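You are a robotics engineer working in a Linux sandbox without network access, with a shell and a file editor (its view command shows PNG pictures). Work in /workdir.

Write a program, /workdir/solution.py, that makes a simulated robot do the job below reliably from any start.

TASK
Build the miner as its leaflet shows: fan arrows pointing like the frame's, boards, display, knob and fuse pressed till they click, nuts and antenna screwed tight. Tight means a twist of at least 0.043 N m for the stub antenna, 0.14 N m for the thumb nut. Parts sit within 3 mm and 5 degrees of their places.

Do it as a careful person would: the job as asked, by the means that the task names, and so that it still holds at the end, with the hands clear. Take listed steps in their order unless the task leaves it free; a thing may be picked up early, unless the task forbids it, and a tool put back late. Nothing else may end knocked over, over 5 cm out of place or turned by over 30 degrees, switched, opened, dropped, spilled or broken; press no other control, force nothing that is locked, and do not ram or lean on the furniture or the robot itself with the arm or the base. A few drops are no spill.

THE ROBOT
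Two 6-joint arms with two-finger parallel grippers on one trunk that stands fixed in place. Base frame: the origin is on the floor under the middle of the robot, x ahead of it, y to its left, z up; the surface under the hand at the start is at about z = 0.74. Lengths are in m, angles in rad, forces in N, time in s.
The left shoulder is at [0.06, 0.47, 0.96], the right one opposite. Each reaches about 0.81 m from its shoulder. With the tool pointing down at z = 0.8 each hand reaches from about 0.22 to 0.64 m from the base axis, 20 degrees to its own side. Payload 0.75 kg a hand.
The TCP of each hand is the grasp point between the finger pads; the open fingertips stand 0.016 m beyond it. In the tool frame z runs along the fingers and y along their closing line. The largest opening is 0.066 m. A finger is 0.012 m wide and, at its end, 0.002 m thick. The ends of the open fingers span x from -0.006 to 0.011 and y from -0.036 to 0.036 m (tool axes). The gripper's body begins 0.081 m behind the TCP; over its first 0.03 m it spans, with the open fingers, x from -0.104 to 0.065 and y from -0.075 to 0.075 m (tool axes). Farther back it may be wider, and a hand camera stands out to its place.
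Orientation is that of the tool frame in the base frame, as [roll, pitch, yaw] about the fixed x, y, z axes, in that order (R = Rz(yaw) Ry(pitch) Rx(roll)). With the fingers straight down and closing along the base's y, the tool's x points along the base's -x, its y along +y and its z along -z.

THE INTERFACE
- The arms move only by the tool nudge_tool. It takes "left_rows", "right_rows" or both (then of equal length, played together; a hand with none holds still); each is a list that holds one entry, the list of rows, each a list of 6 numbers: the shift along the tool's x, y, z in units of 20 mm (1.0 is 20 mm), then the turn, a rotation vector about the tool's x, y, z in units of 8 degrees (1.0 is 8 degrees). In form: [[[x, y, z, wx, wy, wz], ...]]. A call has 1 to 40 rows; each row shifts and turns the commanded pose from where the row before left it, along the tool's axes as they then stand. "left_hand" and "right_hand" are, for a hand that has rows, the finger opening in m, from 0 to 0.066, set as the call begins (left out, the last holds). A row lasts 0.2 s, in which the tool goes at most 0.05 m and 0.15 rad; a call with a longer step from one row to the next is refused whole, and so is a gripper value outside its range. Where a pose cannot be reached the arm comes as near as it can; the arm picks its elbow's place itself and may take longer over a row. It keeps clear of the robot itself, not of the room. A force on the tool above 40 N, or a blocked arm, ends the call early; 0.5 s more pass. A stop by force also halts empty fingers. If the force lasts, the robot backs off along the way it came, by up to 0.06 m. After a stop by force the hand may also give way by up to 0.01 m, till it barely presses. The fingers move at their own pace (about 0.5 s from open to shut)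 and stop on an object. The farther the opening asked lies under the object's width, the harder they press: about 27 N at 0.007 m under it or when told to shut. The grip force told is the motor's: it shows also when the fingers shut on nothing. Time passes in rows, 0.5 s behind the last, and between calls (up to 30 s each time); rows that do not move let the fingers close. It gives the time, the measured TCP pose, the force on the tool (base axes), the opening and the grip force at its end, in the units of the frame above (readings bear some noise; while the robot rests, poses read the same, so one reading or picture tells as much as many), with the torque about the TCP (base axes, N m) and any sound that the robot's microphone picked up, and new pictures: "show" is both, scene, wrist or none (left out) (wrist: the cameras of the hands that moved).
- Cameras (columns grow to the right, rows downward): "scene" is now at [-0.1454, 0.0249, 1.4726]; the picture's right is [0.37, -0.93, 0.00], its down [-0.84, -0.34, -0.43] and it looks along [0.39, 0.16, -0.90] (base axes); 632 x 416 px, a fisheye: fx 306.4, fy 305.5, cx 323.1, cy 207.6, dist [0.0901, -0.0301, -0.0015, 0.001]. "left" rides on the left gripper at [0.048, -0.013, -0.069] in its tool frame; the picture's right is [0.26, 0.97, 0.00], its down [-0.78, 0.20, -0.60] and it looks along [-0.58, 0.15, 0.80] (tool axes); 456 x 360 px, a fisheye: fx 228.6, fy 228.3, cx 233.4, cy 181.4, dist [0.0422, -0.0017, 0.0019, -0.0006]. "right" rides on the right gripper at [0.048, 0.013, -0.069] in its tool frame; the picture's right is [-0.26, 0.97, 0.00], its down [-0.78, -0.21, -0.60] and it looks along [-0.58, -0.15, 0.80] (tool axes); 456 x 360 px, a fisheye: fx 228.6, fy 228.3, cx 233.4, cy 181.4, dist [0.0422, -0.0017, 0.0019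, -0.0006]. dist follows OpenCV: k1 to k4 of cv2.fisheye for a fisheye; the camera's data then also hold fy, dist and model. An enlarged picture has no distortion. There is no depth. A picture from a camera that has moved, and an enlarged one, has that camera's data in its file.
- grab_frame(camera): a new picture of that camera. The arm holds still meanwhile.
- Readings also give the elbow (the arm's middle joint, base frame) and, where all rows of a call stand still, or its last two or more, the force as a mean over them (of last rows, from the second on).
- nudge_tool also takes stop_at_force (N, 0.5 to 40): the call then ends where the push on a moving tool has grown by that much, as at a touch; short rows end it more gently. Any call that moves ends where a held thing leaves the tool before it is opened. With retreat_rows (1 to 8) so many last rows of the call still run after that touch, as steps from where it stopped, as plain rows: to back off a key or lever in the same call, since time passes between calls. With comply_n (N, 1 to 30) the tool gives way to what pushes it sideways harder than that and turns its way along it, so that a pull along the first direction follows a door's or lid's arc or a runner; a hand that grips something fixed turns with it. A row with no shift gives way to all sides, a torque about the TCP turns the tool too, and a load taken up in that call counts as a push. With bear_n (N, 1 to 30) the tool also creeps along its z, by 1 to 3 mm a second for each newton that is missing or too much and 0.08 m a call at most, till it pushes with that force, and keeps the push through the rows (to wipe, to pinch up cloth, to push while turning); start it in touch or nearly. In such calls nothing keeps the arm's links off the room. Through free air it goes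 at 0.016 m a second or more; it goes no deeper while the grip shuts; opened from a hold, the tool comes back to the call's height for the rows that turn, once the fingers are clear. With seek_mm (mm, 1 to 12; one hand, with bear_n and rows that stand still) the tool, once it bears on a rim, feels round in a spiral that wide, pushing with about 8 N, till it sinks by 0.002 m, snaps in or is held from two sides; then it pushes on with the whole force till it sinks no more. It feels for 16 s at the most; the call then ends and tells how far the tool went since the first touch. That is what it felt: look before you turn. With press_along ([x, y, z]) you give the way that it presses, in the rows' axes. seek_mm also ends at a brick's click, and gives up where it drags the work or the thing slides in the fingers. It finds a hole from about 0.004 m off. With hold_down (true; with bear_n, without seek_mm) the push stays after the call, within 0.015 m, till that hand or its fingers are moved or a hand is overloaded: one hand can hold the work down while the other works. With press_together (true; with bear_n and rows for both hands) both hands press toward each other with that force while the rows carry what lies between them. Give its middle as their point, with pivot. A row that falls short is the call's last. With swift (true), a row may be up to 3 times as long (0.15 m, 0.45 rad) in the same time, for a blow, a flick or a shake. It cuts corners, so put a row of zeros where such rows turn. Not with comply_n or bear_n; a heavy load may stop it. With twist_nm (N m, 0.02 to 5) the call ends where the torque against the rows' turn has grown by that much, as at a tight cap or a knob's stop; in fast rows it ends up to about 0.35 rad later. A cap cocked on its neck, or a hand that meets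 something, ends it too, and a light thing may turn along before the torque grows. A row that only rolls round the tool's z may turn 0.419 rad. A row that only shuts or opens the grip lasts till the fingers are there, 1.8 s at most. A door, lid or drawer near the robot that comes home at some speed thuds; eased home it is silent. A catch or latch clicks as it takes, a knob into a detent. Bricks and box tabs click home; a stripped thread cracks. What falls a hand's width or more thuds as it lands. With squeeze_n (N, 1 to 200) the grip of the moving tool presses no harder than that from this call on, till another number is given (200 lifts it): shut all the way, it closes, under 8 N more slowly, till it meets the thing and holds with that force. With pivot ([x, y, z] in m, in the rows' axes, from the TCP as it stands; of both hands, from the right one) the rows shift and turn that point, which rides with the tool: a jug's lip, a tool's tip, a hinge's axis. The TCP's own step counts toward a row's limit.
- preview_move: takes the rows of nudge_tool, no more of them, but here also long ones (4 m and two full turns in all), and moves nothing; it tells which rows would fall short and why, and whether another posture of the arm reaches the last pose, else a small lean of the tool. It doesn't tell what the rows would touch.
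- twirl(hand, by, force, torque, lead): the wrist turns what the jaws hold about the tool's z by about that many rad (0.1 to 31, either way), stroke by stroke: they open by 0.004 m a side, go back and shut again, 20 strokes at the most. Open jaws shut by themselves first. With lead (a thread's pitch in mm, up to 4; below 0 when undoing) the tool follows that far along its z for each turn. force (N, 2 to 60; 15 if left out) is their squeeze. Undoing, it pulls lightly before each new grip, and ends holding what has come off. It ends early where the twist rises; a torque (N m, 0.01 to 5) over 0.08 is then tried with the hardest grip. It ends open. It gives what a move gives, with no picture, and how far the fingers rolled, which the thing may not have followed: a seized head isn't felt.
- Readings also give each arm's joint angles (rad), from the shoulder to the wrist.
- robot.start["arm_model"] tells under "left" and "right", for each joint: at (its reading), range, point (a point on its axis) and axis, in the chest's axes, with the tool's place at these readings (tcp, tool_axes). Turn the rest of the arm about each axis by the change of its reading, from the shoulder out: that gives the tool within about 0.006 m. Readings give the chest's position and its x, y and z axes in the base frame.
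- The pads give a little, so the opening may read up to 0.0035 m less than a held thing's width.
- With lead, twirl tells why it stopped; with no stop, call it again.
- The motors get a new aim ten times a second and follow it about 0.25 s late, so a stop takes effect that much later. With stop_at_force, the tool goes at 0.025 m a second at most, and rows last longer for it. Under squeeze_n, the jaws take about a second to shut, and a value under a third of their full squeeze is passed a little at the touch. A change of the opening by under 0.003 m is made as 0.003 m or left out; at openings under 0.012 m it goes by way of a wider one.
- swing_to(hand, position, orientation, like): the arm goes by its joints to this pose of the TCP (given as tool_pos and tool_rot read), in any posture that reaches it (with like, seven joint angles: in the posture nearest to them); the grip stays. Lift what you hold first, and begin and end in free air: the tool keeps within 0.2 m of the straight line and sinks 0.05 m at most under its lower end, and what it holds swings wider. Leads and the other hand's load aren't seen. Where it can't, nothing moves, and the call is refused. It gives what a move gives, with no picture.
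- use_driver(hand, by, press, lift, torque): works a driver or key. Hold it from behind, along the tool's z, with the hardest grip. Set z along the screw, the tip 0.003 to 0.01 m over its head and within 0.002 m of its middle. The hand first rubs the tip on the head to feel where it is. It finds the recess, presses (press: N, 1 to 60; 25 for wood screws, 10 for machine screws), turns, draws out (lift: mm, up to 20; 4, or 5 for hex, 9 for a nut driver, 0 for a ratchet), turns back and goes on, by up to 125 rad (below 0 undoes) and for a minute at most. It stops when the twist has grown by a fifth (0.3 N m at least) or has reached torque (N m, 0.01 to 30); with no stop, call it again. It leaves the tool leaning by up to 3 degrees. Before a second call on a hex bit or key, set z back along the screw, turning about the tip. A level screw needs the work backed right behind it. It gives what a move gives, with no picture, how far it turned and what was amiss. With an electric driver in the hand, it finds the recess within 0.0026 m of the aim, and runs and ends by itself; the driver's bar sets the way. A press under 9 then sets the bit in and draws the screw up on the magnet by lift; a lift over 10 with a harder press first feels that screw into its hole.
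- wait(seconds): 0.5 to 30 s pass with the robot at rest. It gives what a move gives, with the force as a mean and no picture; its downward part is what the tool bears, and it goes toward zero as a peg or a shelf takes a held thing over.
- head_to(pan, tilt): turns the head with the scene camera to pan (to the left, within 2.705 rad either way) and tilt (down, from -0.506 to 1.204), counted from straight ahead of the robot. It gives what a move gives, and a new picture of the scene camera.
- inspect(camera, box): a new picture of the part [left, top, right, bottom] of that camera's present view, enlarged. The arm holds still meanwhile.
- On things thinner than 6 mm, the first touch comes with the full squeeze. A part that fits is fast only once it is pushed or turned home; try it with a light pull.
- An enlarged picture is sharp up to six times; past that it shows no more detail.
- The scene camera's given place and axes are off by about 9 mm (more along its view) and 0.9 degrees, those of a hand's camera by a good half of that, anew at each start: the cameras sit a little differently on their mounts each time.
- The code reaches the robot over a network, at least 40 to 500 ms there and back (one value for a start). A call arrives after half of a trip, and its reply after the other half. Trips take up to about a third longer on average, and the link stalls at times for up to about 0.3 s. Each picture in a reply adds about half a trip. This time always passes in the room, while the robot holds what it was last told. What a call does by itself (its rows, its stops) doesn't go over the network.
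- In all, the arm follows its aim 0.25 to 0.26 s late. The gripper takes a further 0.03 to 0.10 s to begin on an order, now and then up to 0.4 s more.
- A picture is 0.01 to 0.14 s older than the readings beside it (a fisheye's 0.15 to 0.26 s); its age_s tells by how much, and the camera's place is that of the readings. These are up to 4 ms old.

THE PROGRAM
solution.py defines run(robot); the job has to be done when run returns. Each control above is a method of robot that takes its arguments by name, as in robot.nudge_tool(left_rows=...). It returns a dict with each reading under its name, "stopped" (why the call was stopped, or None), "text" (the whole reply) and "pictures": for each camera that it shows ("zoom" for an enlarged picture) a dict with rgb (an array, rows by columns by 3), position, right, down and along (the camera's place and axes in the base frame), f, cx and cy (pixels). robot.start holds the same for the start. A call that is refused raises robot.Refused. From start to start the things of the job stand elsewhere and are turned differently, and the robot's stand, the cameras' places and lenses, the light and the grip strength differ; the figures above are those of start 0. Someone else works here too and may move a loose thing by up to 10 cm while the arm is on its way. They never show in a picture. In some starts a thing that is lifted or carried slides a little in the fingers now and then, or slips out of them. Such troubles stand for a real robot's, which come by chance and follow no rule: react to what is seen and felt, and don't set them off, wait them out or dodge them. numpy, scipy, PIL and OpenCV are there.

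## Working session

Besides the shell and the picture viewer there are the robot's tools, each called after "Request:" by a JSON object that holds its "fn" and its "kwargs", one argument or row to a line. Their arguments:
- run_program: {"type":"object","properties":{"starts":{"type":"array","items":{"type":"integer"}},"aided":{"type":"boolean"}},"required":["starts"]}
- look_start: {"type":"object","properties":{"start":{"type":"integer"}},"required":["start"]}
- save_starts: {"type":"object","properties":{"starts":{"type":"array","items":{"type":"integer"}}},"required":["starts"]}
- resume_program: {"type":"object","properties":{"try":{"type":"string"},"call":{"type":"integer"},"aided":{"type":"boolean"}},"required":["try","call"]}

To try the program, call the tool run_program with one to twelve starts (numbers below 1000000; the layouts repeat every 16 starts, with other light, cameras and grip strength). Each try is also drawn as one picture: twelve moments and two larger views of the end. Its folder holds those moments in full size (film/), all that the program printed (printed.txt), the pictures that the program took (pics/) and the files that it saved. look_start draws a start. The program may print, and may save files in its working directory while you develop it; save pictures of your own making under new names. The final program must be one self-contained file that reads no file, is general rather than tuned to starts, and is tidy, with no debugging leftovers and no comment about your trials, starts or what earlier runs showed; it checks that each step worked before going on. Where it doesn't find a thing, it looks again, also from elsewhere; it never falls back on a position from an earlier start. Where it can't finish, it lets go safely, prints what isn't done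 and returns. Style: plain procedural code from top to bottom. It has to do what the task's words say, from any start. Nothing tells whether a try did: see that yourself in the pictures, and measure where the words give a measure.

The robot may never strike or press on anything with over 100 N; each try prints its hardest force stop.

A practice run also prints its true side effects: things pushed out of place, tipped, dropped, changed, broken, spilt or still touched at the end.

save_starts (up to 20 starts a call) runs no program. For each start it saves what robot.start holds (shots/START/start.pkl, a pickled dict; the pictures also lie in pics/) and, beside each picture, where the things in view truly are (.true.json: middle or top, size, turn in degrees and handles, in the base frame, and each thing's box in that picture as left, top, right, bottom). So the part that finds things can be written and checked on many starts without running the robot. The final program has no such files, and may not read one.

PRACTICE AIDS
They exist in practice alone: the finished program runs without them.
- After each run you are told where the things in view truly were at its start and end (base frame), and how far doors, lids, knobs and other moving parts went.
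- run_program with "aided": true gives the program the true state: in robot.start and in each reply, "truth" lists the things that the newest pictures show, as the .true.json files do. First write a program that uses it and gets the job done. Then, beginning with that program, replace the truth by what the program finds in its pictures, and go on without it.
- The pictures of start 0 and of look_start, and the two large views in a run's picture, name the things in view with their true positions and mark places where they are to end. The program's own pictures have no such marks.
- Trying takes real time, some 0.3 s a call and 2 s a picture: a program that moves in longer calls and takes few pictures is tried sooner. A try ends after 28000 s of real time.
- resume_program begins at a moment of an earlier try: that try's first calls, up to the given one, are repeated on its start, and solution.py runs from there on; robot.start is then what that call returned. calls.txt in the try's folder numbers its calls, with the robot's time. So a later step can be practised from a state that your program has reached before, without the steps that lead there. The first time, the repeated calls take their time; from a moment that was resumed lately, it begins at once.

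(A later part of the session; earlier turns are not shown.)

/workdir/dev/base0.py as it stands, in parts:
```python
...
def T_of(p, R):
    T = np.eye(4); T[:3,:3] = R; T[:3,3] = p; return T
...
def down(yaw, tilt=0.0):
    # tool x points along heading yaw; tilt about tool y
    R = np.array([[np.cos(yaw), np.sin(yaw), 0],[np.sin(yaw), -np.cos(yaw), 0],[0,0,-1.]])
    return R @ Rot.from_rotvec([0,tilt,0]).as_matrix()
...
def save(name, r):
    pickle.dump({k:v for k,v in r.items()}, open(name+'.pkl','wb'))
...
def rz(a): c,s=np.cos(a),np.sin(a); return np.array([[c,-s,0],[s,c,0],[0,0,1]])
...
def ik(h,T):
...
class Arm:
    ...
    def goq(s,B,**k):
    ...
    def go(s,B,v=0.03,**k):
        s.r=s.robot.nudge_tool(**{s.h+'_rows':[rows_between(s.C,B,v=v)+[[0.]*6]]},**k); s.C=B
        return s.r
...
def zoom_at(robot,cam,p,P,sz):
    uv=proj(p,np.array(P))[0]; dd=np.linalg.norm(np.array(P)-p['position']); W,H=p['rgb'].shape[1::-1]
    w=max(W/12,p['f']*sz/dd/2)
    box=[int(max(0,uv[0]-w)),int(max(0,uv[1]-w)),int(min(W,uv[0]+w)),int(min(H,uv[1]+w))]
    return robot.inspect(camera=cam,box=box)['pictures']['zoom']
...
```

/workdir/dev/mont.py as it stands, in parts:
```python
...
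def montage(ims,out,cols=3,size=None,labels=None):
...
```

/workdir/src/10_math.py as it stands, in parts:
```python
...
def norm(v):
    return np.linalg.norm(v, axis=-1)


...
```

```bash
cd /workdir && cat dev/lib.py dev/pmodels.py dev/mont.py
```

```text
import glob,pickle,sys,time
sys.path.insert(0,'/workdir/dev')
for f in ('10_math','20_solids','40_vision'): exec(compile(open(f'/workdir/src/{f}.py').read(),f,'exec'))
exec(open('/workdir/dev/pmodels.py').read())
from mont import gam,montage
np.set_printoptions(precision=3,suppress=True,linewidth=200)
def loadv(run): return [pickle.load(open(f,'rb')) for f in sorted(glob.glob(f'/workdir/runs/{run}*/v*.pkl'))]
def mmdeg(s): return np.r_[s[:3]/MM,s[3:]/DEG].round(2)
def overlay(shot,items,k=2,others=(),crop=False):
    im=cv2.resize(gam(shot.rgb),None,fx=k,fy=k,interpolation=cv2.INTER_CUBIC); allp=[]
    for n,(m,T) in enumerate(items):
        e=edge_samples(m,T,shot,[x for j,x in enumerate(items) if j!=n]+list(others),1500)
        for u,v in (e.uv+0.5)*k-0.5: cv2.circle(im,(int(round(u*16)),int(round(v*16))),9,[(255,0,255),(0,255,255),(255,0,0),(0,80,255)][n%4],-1,cv2.LINE_AA,4)
        allp.append(e.uv*k)
    if crop:
        a=np.vstack(allp)
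        if len(a):
            c=(a.min(0)+a.max(0))/2; w=min((a.max(0)-a.min(0)).max()/2+25,im.shape[0]/2); c=np.clip(c,w,np.array(im.shape[1::-1])-w)
            im=im[int(c[1]-w):int(c[1]+w),int(c[0]-w):int(c[0]+w)]
    return im
def ba(fn,par,groups,fixed=(),its=((8,3),(5,1.5),(4,1),(3,.7),(3,.6)),psig=1.0,verbose=True):
    """groups: list of Record(shots,T,prior,cov[,others]); refines par in place and each T"""
    names=[k for k in par if k not in fixed]; p0=np.array([par[k] for k in names],float); n=len(names)
    for reach,width in its:
        m=model(fn(Record(**par))); D=[]
        for k in names:
            q=dict(par); q[k]+=0.01; m2=model(fn(Record(**q))); D.append(((m2.starts-m.starts)/0.01,(m2.ends-m.ends)/0.01))
        DS=np.array([d[0] for d in D]); DE=np.array([d[1] for d in D]); data=[]
        for g in groups:
            for s in g.shots:
                e=edge_samples(m,g.T,s,getattr(g,'others',()),2500)
                if len(e.uv)<10: continue
                i,o,st=edge_candidates(e,s,reach); J=edge_slopes(e,g.T,s)
                dp=(DS[:,e.edge]*(1-e.t)[:,None]+DE[:,e.edge]*e.t[:,None])@g.T[:3,:3].T
                data.append((g,np.c_[np.einsum('kni,ni->nk',dp,J[:,:3]),J],i,o,st,e.trust))
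        x=np.zeros(n+6*len(groups)); cur=np.array([par[k] for k in names]); gi={id(g):j for j,g in enumerate(groups)}
        for w in np.geomspace(width*1.5,width,4):
            H=np.zeros((len(x),len(x))); b=np.zeros(len(x)); H[:n,:n]+=np.eye(n)/psig**2; b[:n]-=(cur-p0)/psig**2
            for j,g in enumerate(groups):
                sl=slice(n+6*j,n+6*j+6); F=np.linalg.inv(g.cov); H[sl,sl]+=F; b[sl]-=F@gap(g.prior,g.T)
            for g,J,i,o,st,tr in data:
                ix=np.r_[:n,n+6*gi[id(g)]+np.arange(6)]; mt=st**2*np.exp(-.5*((o-(J@x[ix])[i])/w)**2); wt=mt/(np.bincount(i,mt,len(J))[i]+.15)
                H[np.ix_(ix,ix)]+=J.T@(J*(tr*np.bincount(i,wt,len(J)))[:,None])/(3*w)**2; b[ix]+=J.T@(tr*np.bincount(i,wt*o,len(J)))/(3*w)**2
            x=np.linalg.solve(H,b)
        for k,d in zip(names,x): par[k]=float(par[k]+d)
        for j,g in enumerate(groups): g.T=moved(g.T,x[n+6*j:n+6*j+6])
    sd=np.sqrt(np.diag(np.linalg.inv(H)))[:n]
    if verbose: print(', '.join(f'{k}={par[k]:.2f}'+('?' if s>0.15 else '') for k,s in zip(names,sd)))
    return model(fn(Record(**par)))
def rect(shot,To,plane,val,ur,vr,res,grid=5,g=0.65):
    u=np.arange(ur[0],ur[1],res); v=np.arange(vr[1],vr[0],-res); U,V=np.meshgrid(u,v); W=np.full(U.shape,val)
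    Pt={'z':(U,V,W),'y':(U,W,V),'x':(W,U,V)}[plane]; Pt=np.stack(Pt,-1).reshape(-1,3)/1000
    uv=pixels(shot,apply(To,Pt)).reshape(*U.shape,2).astype(np.float32)
    im=gam(cv2.remap(shot.rgb,uv[...,0],uv[...,1],cv2.INTER_CUBIC),g); ov=im.copy()
    for a in np.arange(np.ceil(ur[0]/grid)*grid,ur[1],grid):
        c=int(round((a-ur[0])/res)); cv2.line(ov,(c,0),(c,9999),(0,255,255),1); cv2.putText(im,f'{a:g}',(c+1,im.shape[0]-4),0,0.4,(255,0,0),1)
    for a in np.arange(np.ceil(vr[0]/grid)*grid,vr[1],grid):
        c=int(round((vr[1]-a)/res)); cv2.line(ov,(0,c),(9999,c),(0,255,255),1); cv2.putText(im,f'{a:g}',(1,c-2),0,0.4,(255,0,0),1)
    return cv2.addWeighted(im,0.78,ov,0.22,0)
def prof(shot,To,a,b,thr=0.012):
    """edges along the segment a->b (mm, object frame), averaged sideways"""
    a=np.array(a,float);b=np.array(b,float); L=norm(b-a); t=np.arange(0,L,0.02); d=(b-a)/L
    uv=pixels(shot,apply(To,(a+t[:,None]*d)*MM)); n=unit(uv[-1]-uv[0])[::-1]*(1,-1)
    p=np.mean([cv2.remap(shot.tones,(uv+k*n).astype(np.float32)[None],None,cv2.INTER_CUBIC)[0] for k in range(-3,4)],0)
    px=norm(uv[-1]-uv[0])/len(t); from scipy.ndimage import gaussian_filter1d as gf
    g=gf(p,0.3/px,axis=0,order=1)/px; s=norm(g); k=np.argmax(abs(d))
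    return ' '.join(f'{(a+t[i]*d)[k]:.2f}({g[i,0]*100:+.0f})' for i in range(1,len(t)-1) if s[i]>s[i-1] and s[i]>=s[i+1] and s[i]>thr)
def views_of(run):
    V=loadv(run); T0,T,X=pickle.load(open(f'/workdir/dev/sfm{run}.pkl','rb'))
    return [[make_shot(z,T[k]) for z in V[k]['zooms']] for k in range(len(V))]
def groups(m,To,S,ks,slack=12,cov=None,show=True):
    G=[]
    for k in ks:
        f=fit(m,To,spread(6,4) if cov is None else cov,S[k][:1],slack); G.append(Record(shots=S[k],T=f.T,prior=f.T,cov=spread(4,3),k=k,score=f.score))
        if show: print(k,mmdeg(gap(To,f.T)),round(f.score,2),f.count)
    return G
# parametric models for dimension fitting
MAT=(105,125,100); BLACK=(48,45,46); SILVER=(215,205,195); GREEN=(45,115,60); CREAM=(235,220,185); GOLD=(215,160,50)
YELLOW=(225,175,15); WHITE=(235,228,215); NAVY=(28,38,58); ORANGE=(195,95,35); COPPER=(205,105,45); TEAL=(45,150,130)
RED=(160,40,35); BLUE=(25,65,150); DARK=(14,12,12); GREY=(85,80,78); STEEL=(170,162,152); FINGER=(22,20,18); GLASS=(110,175,155)

def frame(p):
    S=[box(SILVER,-85,85,-45,45,p.zb-3,p.zb), prism(GREEN,rounded(46,34,2),p.zb,p.zp)]
    for y in (-22,0,22):
        S+=socket(CREAM,p.sx,y,p.zp,p.zs,(p.sa,p.sb),(p.sc,p.sd),p.sv)
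        S.append(box(BLACK,14,30,y-4,y+4,p.zp,p.zc))
    for a in (1,-1):
        S.append(box(BLACK,a*p.fx,a*85,-p.yf,p.yf,p.zb,p.zf))
        S+=arrow(YELLOW,a*69,0,p.zf,p.al,p.ash,p.ah,p.ab)
        for y in (-22,0,22):
            S.append(box(BLACK,a*p.g1,a*p.g2,y-p.gc,y+p.gc,p.zb,p.zg,p.gv))
            for b in (1,-1): S.append(box(BLACK,a*p.g0,a*p.g3,y+b*p.ga,y+b*p.gb,p.zb,p.zg,p.gv))
        for b in (1,-1):
            for x0,x1,y0,y1,v in ((p.x1,85,p.yr,45,p.bv),(p.xa,p.xb,p.yg,45,p.bv),(p.x3,p.x2,p.yr,45,p.bw),(p.x4,p.xa,p.yf,45,p.bv),(p.xd,p.xc,p.yf,p.y1,p.bv),(p.x6,p.x5,p.yr,p.y1,p.bv),(p.x6,p.xc,p.y2,45,p.bv)):
                S.append(box(BLACK,a*x0,a*x1,b*y0,b*y1,p.zb,p.zt,v))
            S+=arrow(YELLOW,a*69,p.bz,b*45,p.bl,p.bsh,p.bh,p.bb,'xzy')
        S.append(lathe(SILVER,a*p.tx,a*p.ty,[(p.zt,p.tr),(p.tz-p.tb,p.tr),(p.tz,p.tr2)]))
    return S
P={}
P['frame']=dict(zb=6,zp=7.5,sx=-14,zs=13.9,sa=22.1,sb=3.8,sc=19.4,sd=1.0,sv=0.9,zc=14.9,fx=53.1,zf=14,al=16.2,ash=1.6,ah=8.2,ab=4.2,
  g0=47.6,g1=52.2,g2=55.8,g3=53,ga=1.2,gb=4.3,gc=3.9,gv=1.0,zg=53.8,bv=0.8,bw=0.6,x1=82.35,x2=79,x3=77.1,xa=78.05,xb=83.2,xc=61.4,xd=55.1,x4=60.5,x5=56,x6=53.1,yr=27.1,yg=33,yf=30.6,y1=37.55,y2=41.45,zt=84,bz=57.9,bl=22.4,bsh=2.3,bh=11.3,bb=5.8,tx=70,ty=38,tr=2.5,tz=92.4,tb=1.65,tr2=1.55)
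def fan(p):
    S=[prism(WHITE,[(u,v+30) for u,v in rounded(30,30,p.r)],-p.t,p.t,'xzy')]
    S+=arrow(GREY,p.a0,0,60,p.al,p.ash,p.ah,p.ab,'yxz')
    for s in (1,-1):
        S.append(lathe(GREY,0,30,[(s*p.t-0.03,p.bore),(s*p.t+0.03,p.bore)],'xzy',36))
        S+=[spot(GREY,a*p.h,30+b*p.h,s*p.t,p.hr,'xzy') for a in (1,-1) for b in (1,-1)]
    return S
P['fan']=dict(r=3,t=10,a0=0,al=16,ash=1.6,ah=8,ab=4,bore=28,h=25,hr=1.8)
def guard(p): return [box(STEEL,-p.w,p.w,-p.t,p.t,0,p.h)]
P['guard']=dict(w=32.5,t=1,h=69)
def panel(p): return [box(GLASS,-60,60,-p.t,p.t,0,p.h,clear=True),box(TEAL,-p.w,p.w,-p.u,p.u,p.z,77)]
P['panel']=dict(t=1.4,h=76.9,w=50,u=1.6,z=72)
def board(p): return [box(NAVY,-51.5,51.5,-0.8,0.8,6,62)]+[box(GOLD,a*28-4,a*28+4,-3.5,3.5,60,66) for a in (1,-1)]
P['board']={}
def deck(p): return [prism(SILVER,rounded(85,45,3),0,2)]
P['deck']={}
def ctrl(p): return [prism(RED,rounded(32,20,2),0,1.6)]
P['ctrl']={}
import pickle,sys,glob,cv2,numpy as np
def gam(im,g=0.65): return (255*(im/255.)**g).astype(np.uint8)
def montage(ims,out,cols=3,size=None,labels=None):
    h=size or max(i.shape[0] for i in ims)
    ims=[cv2.resize(i,(int(i.shape[1]*h/i.shape[0]),h),interpolation=cv2.INTER_CUBIC if h>i.shape[0] else cv2.INTER_AREA) for i in ims]
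    w=max(i.shape[1] for i in ims)
    rows=(len(ims)+cols-1)//cols
    M=np.zeros((rows*h,cols*w,3),np.uint8)
    for k,i in enumerate(ims):
        i=np.ascontiguousarray(i)
        if labels: cv2.putText(i,str(labels[k]),(4,16),0,0.55,(255,255,0),1)
        M[k//cols*h:k//cols*h+h,k%cols*w:k%cols*w+i.shape[1]]=i
    cv2.imwrite(out,M[...,::-1],[1,93])
if __name__=='__main__':
    run=sys.argv[1]; ims=[]; lab=[]
    for a in sys.argv[2].split(','):
        v,z=(a.split(':')+['0'])[:2]
        r=pickle.load(open(glob.glob(f'/workdir/runs/{run}*/v{int(v):03d}*.pkl')[0],'rb'))
        ims.append(gam(r['zooms'][int(z)]['rgb'] if z!='w' else r['pictures'][r['hand']]['rgb'])); lab.append(a+str(r['tag'][1:]))
    montage(ims,'/workdir/dev/m.jpg',int(sys.argv[3]),int(sys.argv[4]) if len(sys.argv)>4 else None,lab)
```

View /workdir/start0/pics/000_scene.png

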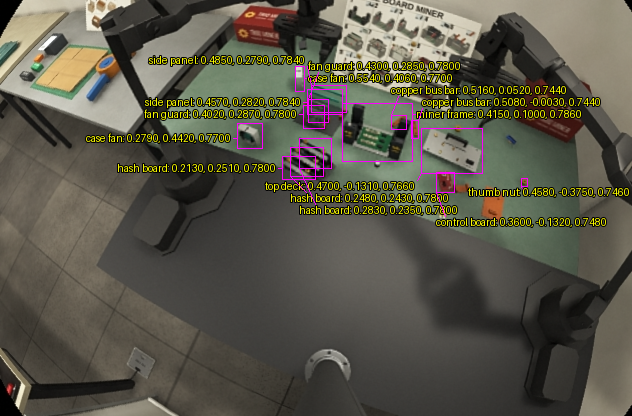

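View /workdir/dev/top0.png

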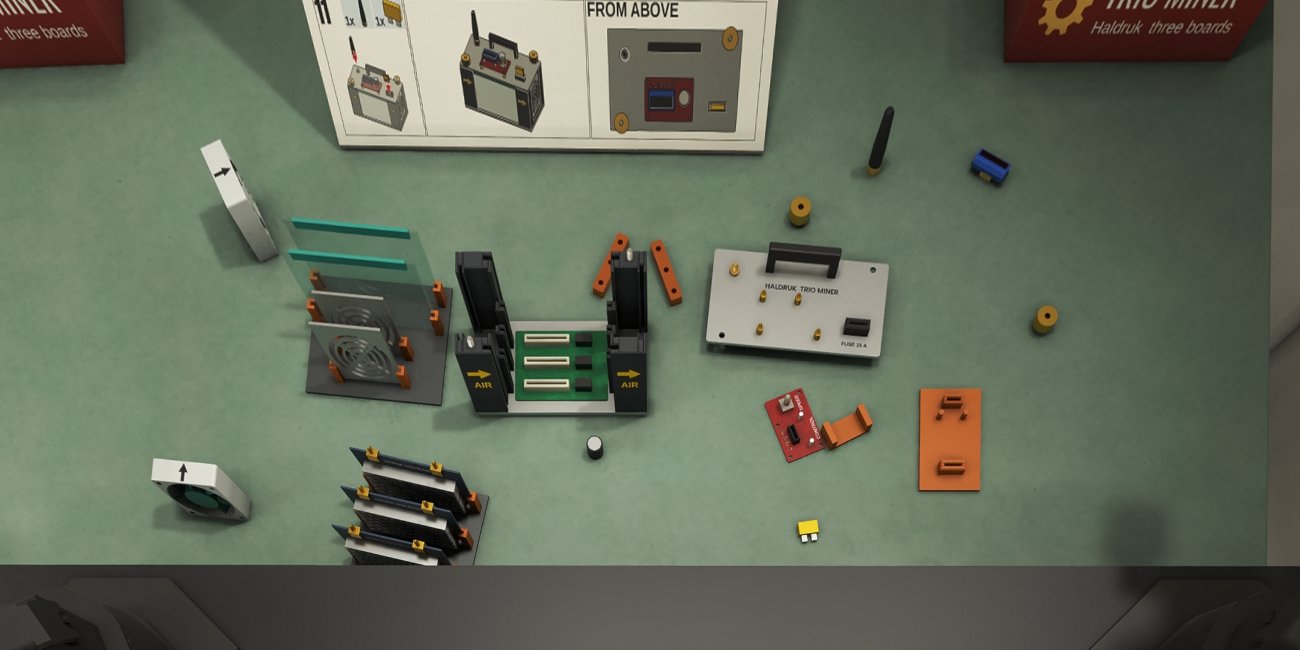

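```bash
cd /workdir && cat solution.py | tail -40; ls runs runs/009_start0 | head -60; python3 -c "
import pickle
t=pickle.load(open('dev/truth.pkl','rb'))
print(type(t)); 
for x in t[0] if isinstance(t[0],list) else t[0].items(): print(x)
"
```

```text
    return T_of(np.array(P)-R@(CAM_T[h]+d*v),R)
def okq(q): return q is not None and abs(q[5])<3.0 and 0.3<q[4]<2.15 and abs(q[3])<1.4 and q[1]<1.2 and q[2]<3.0
NV=[0]
def zoom_at(robot,cam,p,P,sz):
    uv=proj(p,np.array(P))[0]; dd=np.linalg.norm(np.array(P)-p['position']); W,H=p['rgb'].shape[1::-1]
    w=max(W/12,p['f']*sz/dd/2)
    box=[int(max(0,uv[0]-w)),int(max(0,uv[1]-w)),int(min(W,uv[0]+w)),int(min(H,uv[1]+w))]
    return robot.inspect(camera=cam,box=box)['pictures']['zoom']
def views(robot,A,name,P,size,d,yaws,tilts,zmin,zooms=((0,0,0),)*3):
    c=[]
    for y in yaws:
        for t in tilts:
            for dd in (d,d+.02,d+.04,d+.06):
                T=look_pose(A.h,P,np.radians(y),np.radians(t),dd)
                q=ik(A.h,T)
                body=np.array([[a,b,-0.081,1] for a in(-.104,.065) for b in (-.075,.075)])@T.T
                if okq(q) and T[2,3]>zmin and body[:,2].min()>max(zmin,0.85): c.append((q[5],y,t,T,dd)); break
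    for _,y,t,T,dd in sorted(c,key=lambda a:a[0]):
        A.goq(T); r=A.go(T,show='wrist'); p=r['pictures'][A.h]
        r['zooms']=[zoom_at(robot,A.h,p,np.array(P)+off,sz) for sz,off in zip(size,zooms)]
        r['tag']=(name,y,t); r['cmd']=T; r['hand']=A.h
        save(f'v{NV[0]:03d}_{name}',r); NV[0]+=1
    U=A.C.copy(); U[2,3]=max(U[2,3],0.93); A.go(U)
def run(robot):
    L,R=Arm(robot,'left'),Arm(robot,'right')
    L.goq(T_of([0.27,0.56,1.10],down(np.pi)))
    R.goq(T_of([0.27,-0.56,1.10],down(np.pi)))
    r=robot.head_to(pan=0.1,tilt=0.75)
    r['zooms']=[robot.inspect(camera='scene',box=b)['pictures']['zoom'] for b in ([258,120,325,170],[320,120,390,170],[258,160,325,212],[320,160,390,212])]
    save('leaflet',r)
    views(robot,R,'deck',[0.47,-0.131,0.76],[0.2,0.11,0.11],0.2,range(0,360,60),(-17,15),0.83,[(0,0,0),(0,.045,0),(0,-.045,0)])
    views(robot,R,'ctrl',[0.36,-0.132,0.745],[0.1],0.14,range(0,360,72),(-17,15),0.79)
    views(robot,R,'fuse',[0.265,-0.14,0.742],[0.055],0.13,range(0,360,90),(-17,15),0.79)
    views(robot,R,'holder',[0.36,-0.285,0.745],[0.13],0.16,range(0,360,120),(-17,15),0.80)
    views(robot,R,'nut',[0.458,-0.375,0.746],[0.06],0.13,range(0,360,90),(-17,15),0.79)
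    views(robot,R,'disp',[0.61,-0.321,0.744],[0.07],0.13,range(0,360,60),(-25,-5,15),0.79)
    views(robot,R,'ant',[0.615,-0.21,0.768],[0.09],0.14,range(0,360,60),(-30,0),0.83)
    R.goq(T_of([0.27,-0.56,1.10],down(np.pi)))
    views(robot,L,'knob',[0.334,0.067,0.747],[0.06],0.18,range(0,360,90),(-17,15),0.86)
    views(robot,L,'bar',[0.512,0.025,0.744],[0.12],0.18,range(0,360,60),(-25,0,15),0.86)
runs:
002_start1
003_start0
004_start0
005_start0
006_start0
006_start1
006_start2
006_start3
006_start4
006_start5
006_start6
006_start7
007_start10
007_start11
007_start12
007_start13
007_start14
007_start15
007_start8
007_start9
008_start0
009_start0

runs/009_start0:
calls.txt
film
film.png
leaflet.pkl
pics
printed.txt
solution.py
v000_deck.pkl
v001_deck.pkl
v002_deck.pkl
v003_deck.pkl
v004_deck.pkl
v005_deck.pkl
v006_deck.pkl
v007_deck.pkl
v008_deck.pkl
v009_ctrl.pkl
v010_ctrl.pkl
v011_ctrl.pkl
v012_ctrl.pkl
v013_ctrl.pkl
v014_ctrl.pkl
v015_ctrl.pkl
v016_ctrl.pkl
v017_ctrl.pkl
v018_ctrl.pkl
v019_fuse.pkl
v020_fuse.pkl
v021_fuse.pkl
v022_fuse.pkl
v023_fuse.pkl
v024_fuse.pkl
v025_fuse.pkl
v026_fuse.pkl
v027_holder.pkl
<class 'dict'>
{'name': 'miner frame', 'centre': [0.415, 0.1, 0.786], 'size': [0.17, 0.09, 0.092], 'yaw': -90.0, 'tilt': 0, 'foot_top_z': [0.74, 0.832]}
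{'name': 'case fan', 'centre': [0.554, 0.406, 0.77], 'size': [0.02, 0.06, 0.06], 'yaw': -65.0, 'tilt': 0, 'foot_top_z': [0.74, 0.8]}
{'name': 'case fan', 'centre': [0.279, 0.442, 0.77], 'size': [0.02, 0.06, 0.06], 'yaw': -6.0, 'tilt': 0, 'foot_top_z': [0.74, 0.8]}
{'name': 'fan guard', 'centre': [0.402, 0.287, 0.78], 'size': [0.065, 0.002, 0.069], 'yaw': -96.0, 'tilt': 1, 'foot_top_z': [0.745, 0.814]}
{'name': 'fan guard', 'centre': [0.43, 0.285, 0.78], 'size': [0.065, 0.002, 0.069], 'yaw': -96.0, 'tilt': 1, 'foot_top_z': [0.745, 0.814]}
{'name': 'copper bus bar', 'centre': [0.508, -0.003, 0.744], 'size': [0.012, 0.06, 0.008], 'yaw': 111.0, 'tilt': 0, 'foot_top_z': [0.74, 0.748]}
{'name': 'copper bus bar', 'centre': [0.516, 0.052, 0.744], 'size': [0.012, 0.06, 0.008], 'yaw': -116.0, 'tilt': 0, 'foot_top_z': [0.74, 0.748]}
{'name': 'side panel', 'centre': [0.457, 0.282, 0.784], 'size': [0.12, 0.003, 0.077], 'yaw': -96.0, 'tilt': 1, 'foot_top_z': [0.745, 0.822]}
{'name': 'side panel', 'centre': [0.485, 0.279, 0.784], 'size': [0.12, 0.003, 0.077], 'yaw': -96.0, 'tilt': 1, 'foot_top_z': [0.745, 0.822]}
{'name': 'top deck', 'centre': [0.47, -0.131, 0.766], 'size': [0.17, 0.09, 0.028], 'yaw': -95.0, 'tilt': 0, 'foot_top_z': [0.752, 0.78]}
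{'name': 'hash board', 'centre': [0.213, 0.251, 0.78], 'size': [0.103, 0.014, 0.072], 'yaw': -103.0, 'tilt': 3, 'foot_top_z': [0.744, 0.817]}
{'name': 'hash board', 'centre': [0.248, 0.243, 0.78], 'size': [0.103, 0.014, 0.072], 'yaw': -103.0, 'tilt': 3, 'foot_top_z': [0.744, 0.817]}
{'name': 'hash board', 'centre': [0.283, 0.235, 0.78], 'size': [0.103, 0.014, 0.072], 'yaw': -103.0, 'tilt': 3, 'foot_top_z': [0.744, 0.817]}
{'name': 'thumb nut', 'centre': [0.458, -0.375, 0.746], 'size': [0.02, 0.02, 0.013], 'yaw': -81.0, 'tilt': 0, 'foot_top_z': [0.74, 0.753]}
{'name': 'thumb nut', 'centre': [0.565, -0.134, 0.746], 'size': [0.02, 0.02, 0.013], 'yaw': 134.0, 'tilt': 0, 'foot_top_z': [0.74, 0.753]}
{'name': 'control board', 'centre': [0.36, -0.132, 0.748], 'size': [0.064, 0.04, 0.017], 'yaw': 22.0, 'tilt': 0, 'foot_top_z': [0.74, 0.757]}
```

```bash
cd /workdir && python3 -c "
import pickle,cv2,numpy as np,sys
sys.path.insert(0,'dev')
r=pickle.load(open('runs/009_start0/leaflet.pkl','rb'))
z=[x['rgb'] for x in r['zooms']]
print([a.shape for a in z])
from mont import montage
montage(z,'dev/m.jpg',2)
"; cat runs/009_start0/printed.txt | tail -30
```

```text
[(632, 632, 3), (632, 632, 3), (632, 632, 3), (632, 632, 3)]
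Traceback (most recent call last):
  File "solution.py", line 112, in run
    views(robot,L,'bar',[0.512,0.025,0.744],[0.12],0.18,range(0,360,60),(-25,0,15),0.86)
    ~~~~~^^^^^^^^^^^^^^^^^^^^^^^^^^^^^^^^^^^^^^^^^^^^^^^^^^^^^^^^^^^^^^^^^^^^^^^^^^^^^^^
  File "solution.py", line 91, in views
    A.goq(T); r=A.go(T,show='wrist'); p=r['pictures'][A.h]
    ~~~~~^^^
  File "solution.py", line 60, in goq
    n=max(2,int(np.ceil(np.abs(q1-q0).max()/0.085)))
                               ~~^~~
TypeError: unsupported operand type(s) for -: 'float' and 'NoneType'
```

View /workdir/dev/m.jpg

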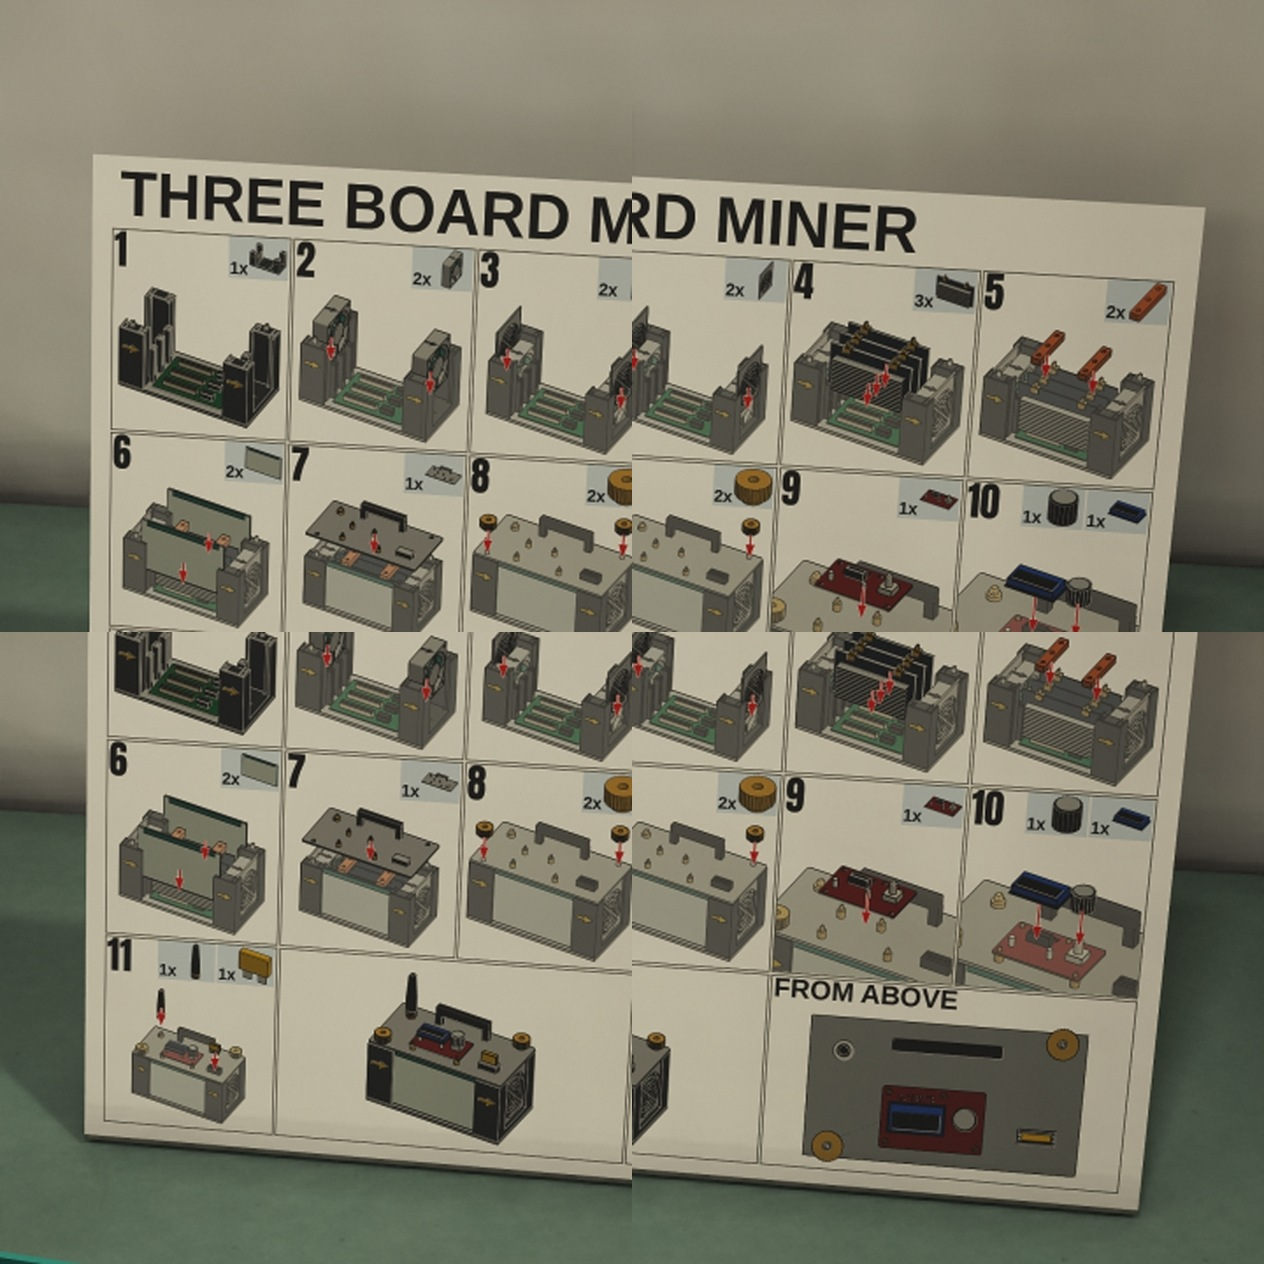

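```bash
cd /workdir && cat dev/base0.py - > solution.py <<'EOF'
def run(robot):
    L,R=Arm(robot,'left'),Arm(robot,'right')
    R.goq(T_of([0.27,-0.56,1.10],down(np.pi)))
    p=robot.head_to(pan=0.0,tilt=0.65)['pictures']['scene']
    P=np.array([0.22,0.0,1.25]); v=P-p['position']; v/=np.linalg.norm(v)
    z=np.array([0,-1.,0]); z-=v*(v@z); z/=np.linalg.norm(z)
    L.go(T_of([0.39,0.29,1.15],L.C[:3,:3]))
    n=0
    for op in (0.03,0.0):
        for a in ((0,45,90,135,180) if op else (180,135,90,0)):
            x=-v; R0=np.c_[x,np.cross(z,x),z]@rz(np.radians(a))
            T=T_of(P,R0); print(a,ik('left',T))
            L.goq(T,left_hand=op); r=L.go(T,show='both')
            r['zooms']=[zoom_at(robot,'scene',r['pictures']['scene'],P-z*d,s) for d,s in ((0.02,0.09),(0.08,0.25))]
            r['tag']=('grip',op,a); r['hand']='left'; save(f'v{n:03d}_grip',r); n+=1
    T=T_of([0.33,0.45,0.95],down(np.pi)); L.goq(T)
    for h,A in (('left',L),('right',R)):
      if h=='right': A.goq(T_of([0.3,-0.5,0.85],down(np.pi)))
      for op in (0.066,0.045,0.025,0.012,0.0):
        A.go(A.C,**{h+'_hand':op}); r=A.go(A.C,show='wrist')
        r['zooms']=[robot.inspect(camera=h,box=b)['pictures']['zoom'] for b in ([100,100,360,360],[175,140,295,260])]
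        r['tag']=('own',h,op); r['hand']=h; save(f'v{n:03d}_own',r); n+=1
        print(h,op,r[h+'_opening'],r[h+'_finger_force'])
EOF
```

```text
(no output)
```

Request:
{"fn": "run_program", "kwargs": {
  "starts": [0]
}}

```text
start 0: the program ran to its end; ended at 105 s after 81 calls; force stops 0; side effects: none; picture: runs/010_start0/film.png
truly, at the start (base frame, m): miner frame middle [0.415, 0.1, 0.786], turned -90.0 degrees; case fan middle [0.554, 0.406, 0.77], turned -65.0 degrees; case fan middle [0.279, 0.442, 0.77], turned -6.0 degrees; fan guard middle [0.402, 0.287, 0.78], turned -96.0 degrees; fan guard middle [0.43, 0.285, 0.78], turned -96.0 degrees; copper bus bar middle [0.508, -0.003, 0.744], turned 111.0 degrees; copper bus bar middle [0.516, 0.052, 0.744], turned -116.0 degrees; side panel middle [0.457, 0.282, 0.784], turned -96.0 degrees; side panel middle [0.485, 0.279, 0.784], turned -96.0 degrees; top deck middle [0.47, -0.131, 0.766], turned -95.0 degrees; hash board middle [0.213, 0.251, 0.78], turned -103.0 degrees; hash board middle [0.248, 0.243, 0.78], turned -103.0 degrees; hash board middle [0.283, 0.235, 0.78], turned -103.0 degrees; thumb nut middle [0.458, -0.375, 0.746], turned -81.0 degrees; thumb nut middle [0.565, -0.134, 0.746], turned 134.0 degrees; control board middle [0.36, -0.132, 0.748], turned 22.0 degrees
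truly, at the end (base frame, m): miner frame middle [0.415, 0.1, 0.786], turned -90.0 degrees; case fan middle [0.554, 0.406, 0.77], turned -65.0 degrees; case fan middle [0.279, 0.442, 0.77], turned -6.0 degrees; fan guard middle [0.402, 0.287, 0.78], turned -96.0 degrees; fan guard middle [0.43, 0.285, 0.78], turned -96.0 degrees; copper bus bar middle [0.508, -0.003, 0.744], turned 111.0 degrees; copper bus bar middle [0.516, 0.052, 0.744], turned -116.0 degrees; side panel middle [0.457, 0.282, 0.784], turned -96.0 degrees; side panel middle [0.485, 0.279, 0.784], turned -96.0 degrees; top deck middle [0.47, -0.131, 0.766], turned -95.0 degrees; hash board middle [0.213, 0.251, 0.78], turned -103.0 degrees; hash board middle [0.248, 0.243, 0.78], turned -103.0 degrees; hash board middle [0.283, 0.235, 0.78], turned -103.0 degrees; thumb nut middle [0.458, -0.375, 0.746], turned -81.0 degrees; thumb nut middle [0.565, -0.134, 0.746], turned 134.0 degrees; control board middle [0.36, -0.132, 0.748], turned 22.0 degrees
0 [ 1.0357 -0.1493  1.7719  1.6583  0.5375  0.5707]
45 [ 1.0357 -0.1493  1.7719  1.6583  0.5375 -0.2147]
90 [ 1.0357 -0.1493  1.7719  1.6583  0.5375 -1.0001]
135 [ 1.0357 -0.1493  1.7719  1.6583  0.5375 -1.7855]
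180 [ 1.0357 -0.1493  1.7719  1.6583  0.5375 -2.5709]
180 [ 1.0357 -0.1493  1.7719  1.6583  0.5375 -2.5709]
135 [ 1.0357 -0.1493  1.7719  1.6583  0.5375 -1.7855]
90 [ 1.0357 -0.1493  1.7719  1.6583  0.5375 -1.0001]
0 [ 1.0357 -0.1493  1.7719  1.6583  0.5375  0.5707]
left 0.066 0.0655 0.0
left 0.045 0.0447 0.1
left 0.025 0.0246 0.2
left 0.012 0.0116 0.0
left 0.0 0.0 21.3
right 0.066 0.0661 0.1
right 0.045 0.0449 0.1
right 0.025 0.0249 0.0
right 0.012 0.0119 0.1
right 0.0 0.0 20.8
```

```bash
cd /workdir && python3 dev/mont.py 010 0:0,1:0,2:0,4:0,2:1,4:1,5:0,7:0,7:1 3 480
```

```text
(no output)
```

View /workdir/dev/m.jpg

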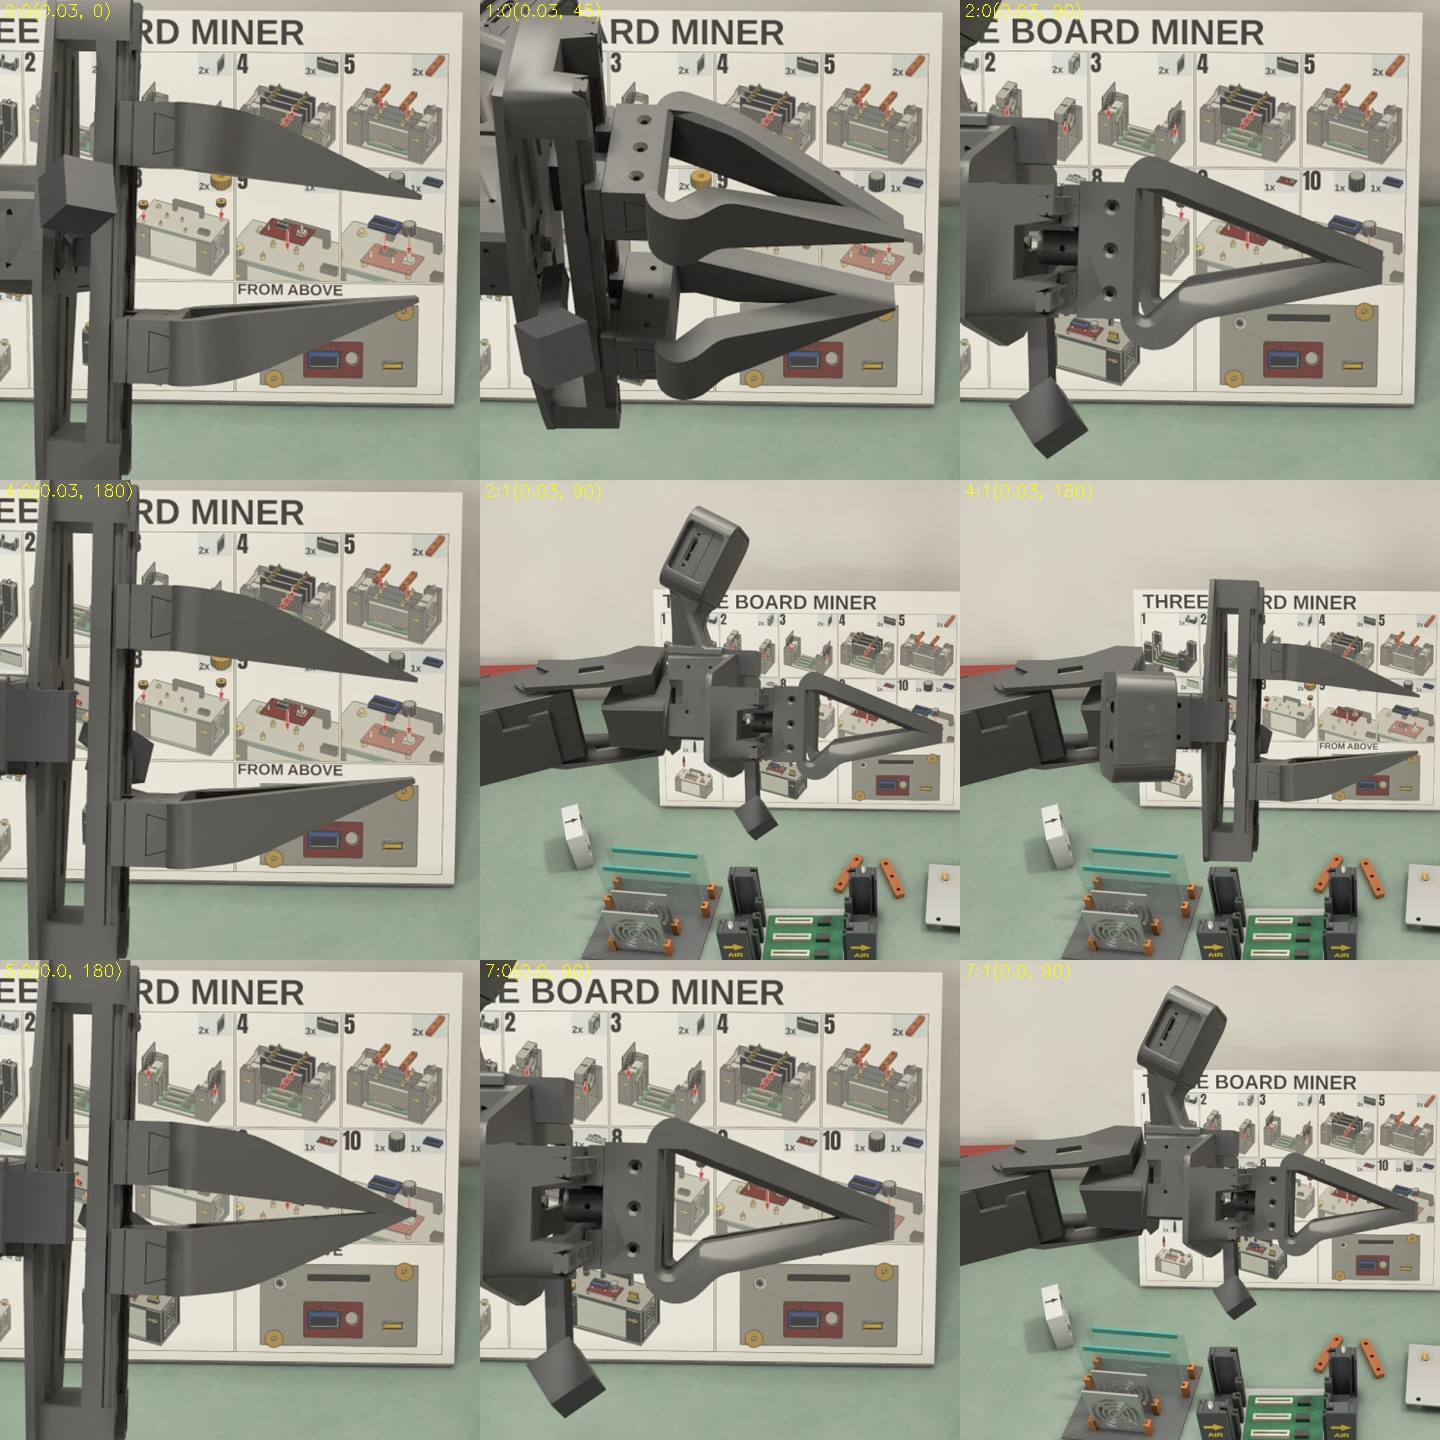

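```bash
cd /workdir && python3 dev/mont.py 010 9:w,9:0,11:0,13:0,11:1,13:1,14:w,16:0,18:1 3 456
```

```text
(no output)
```

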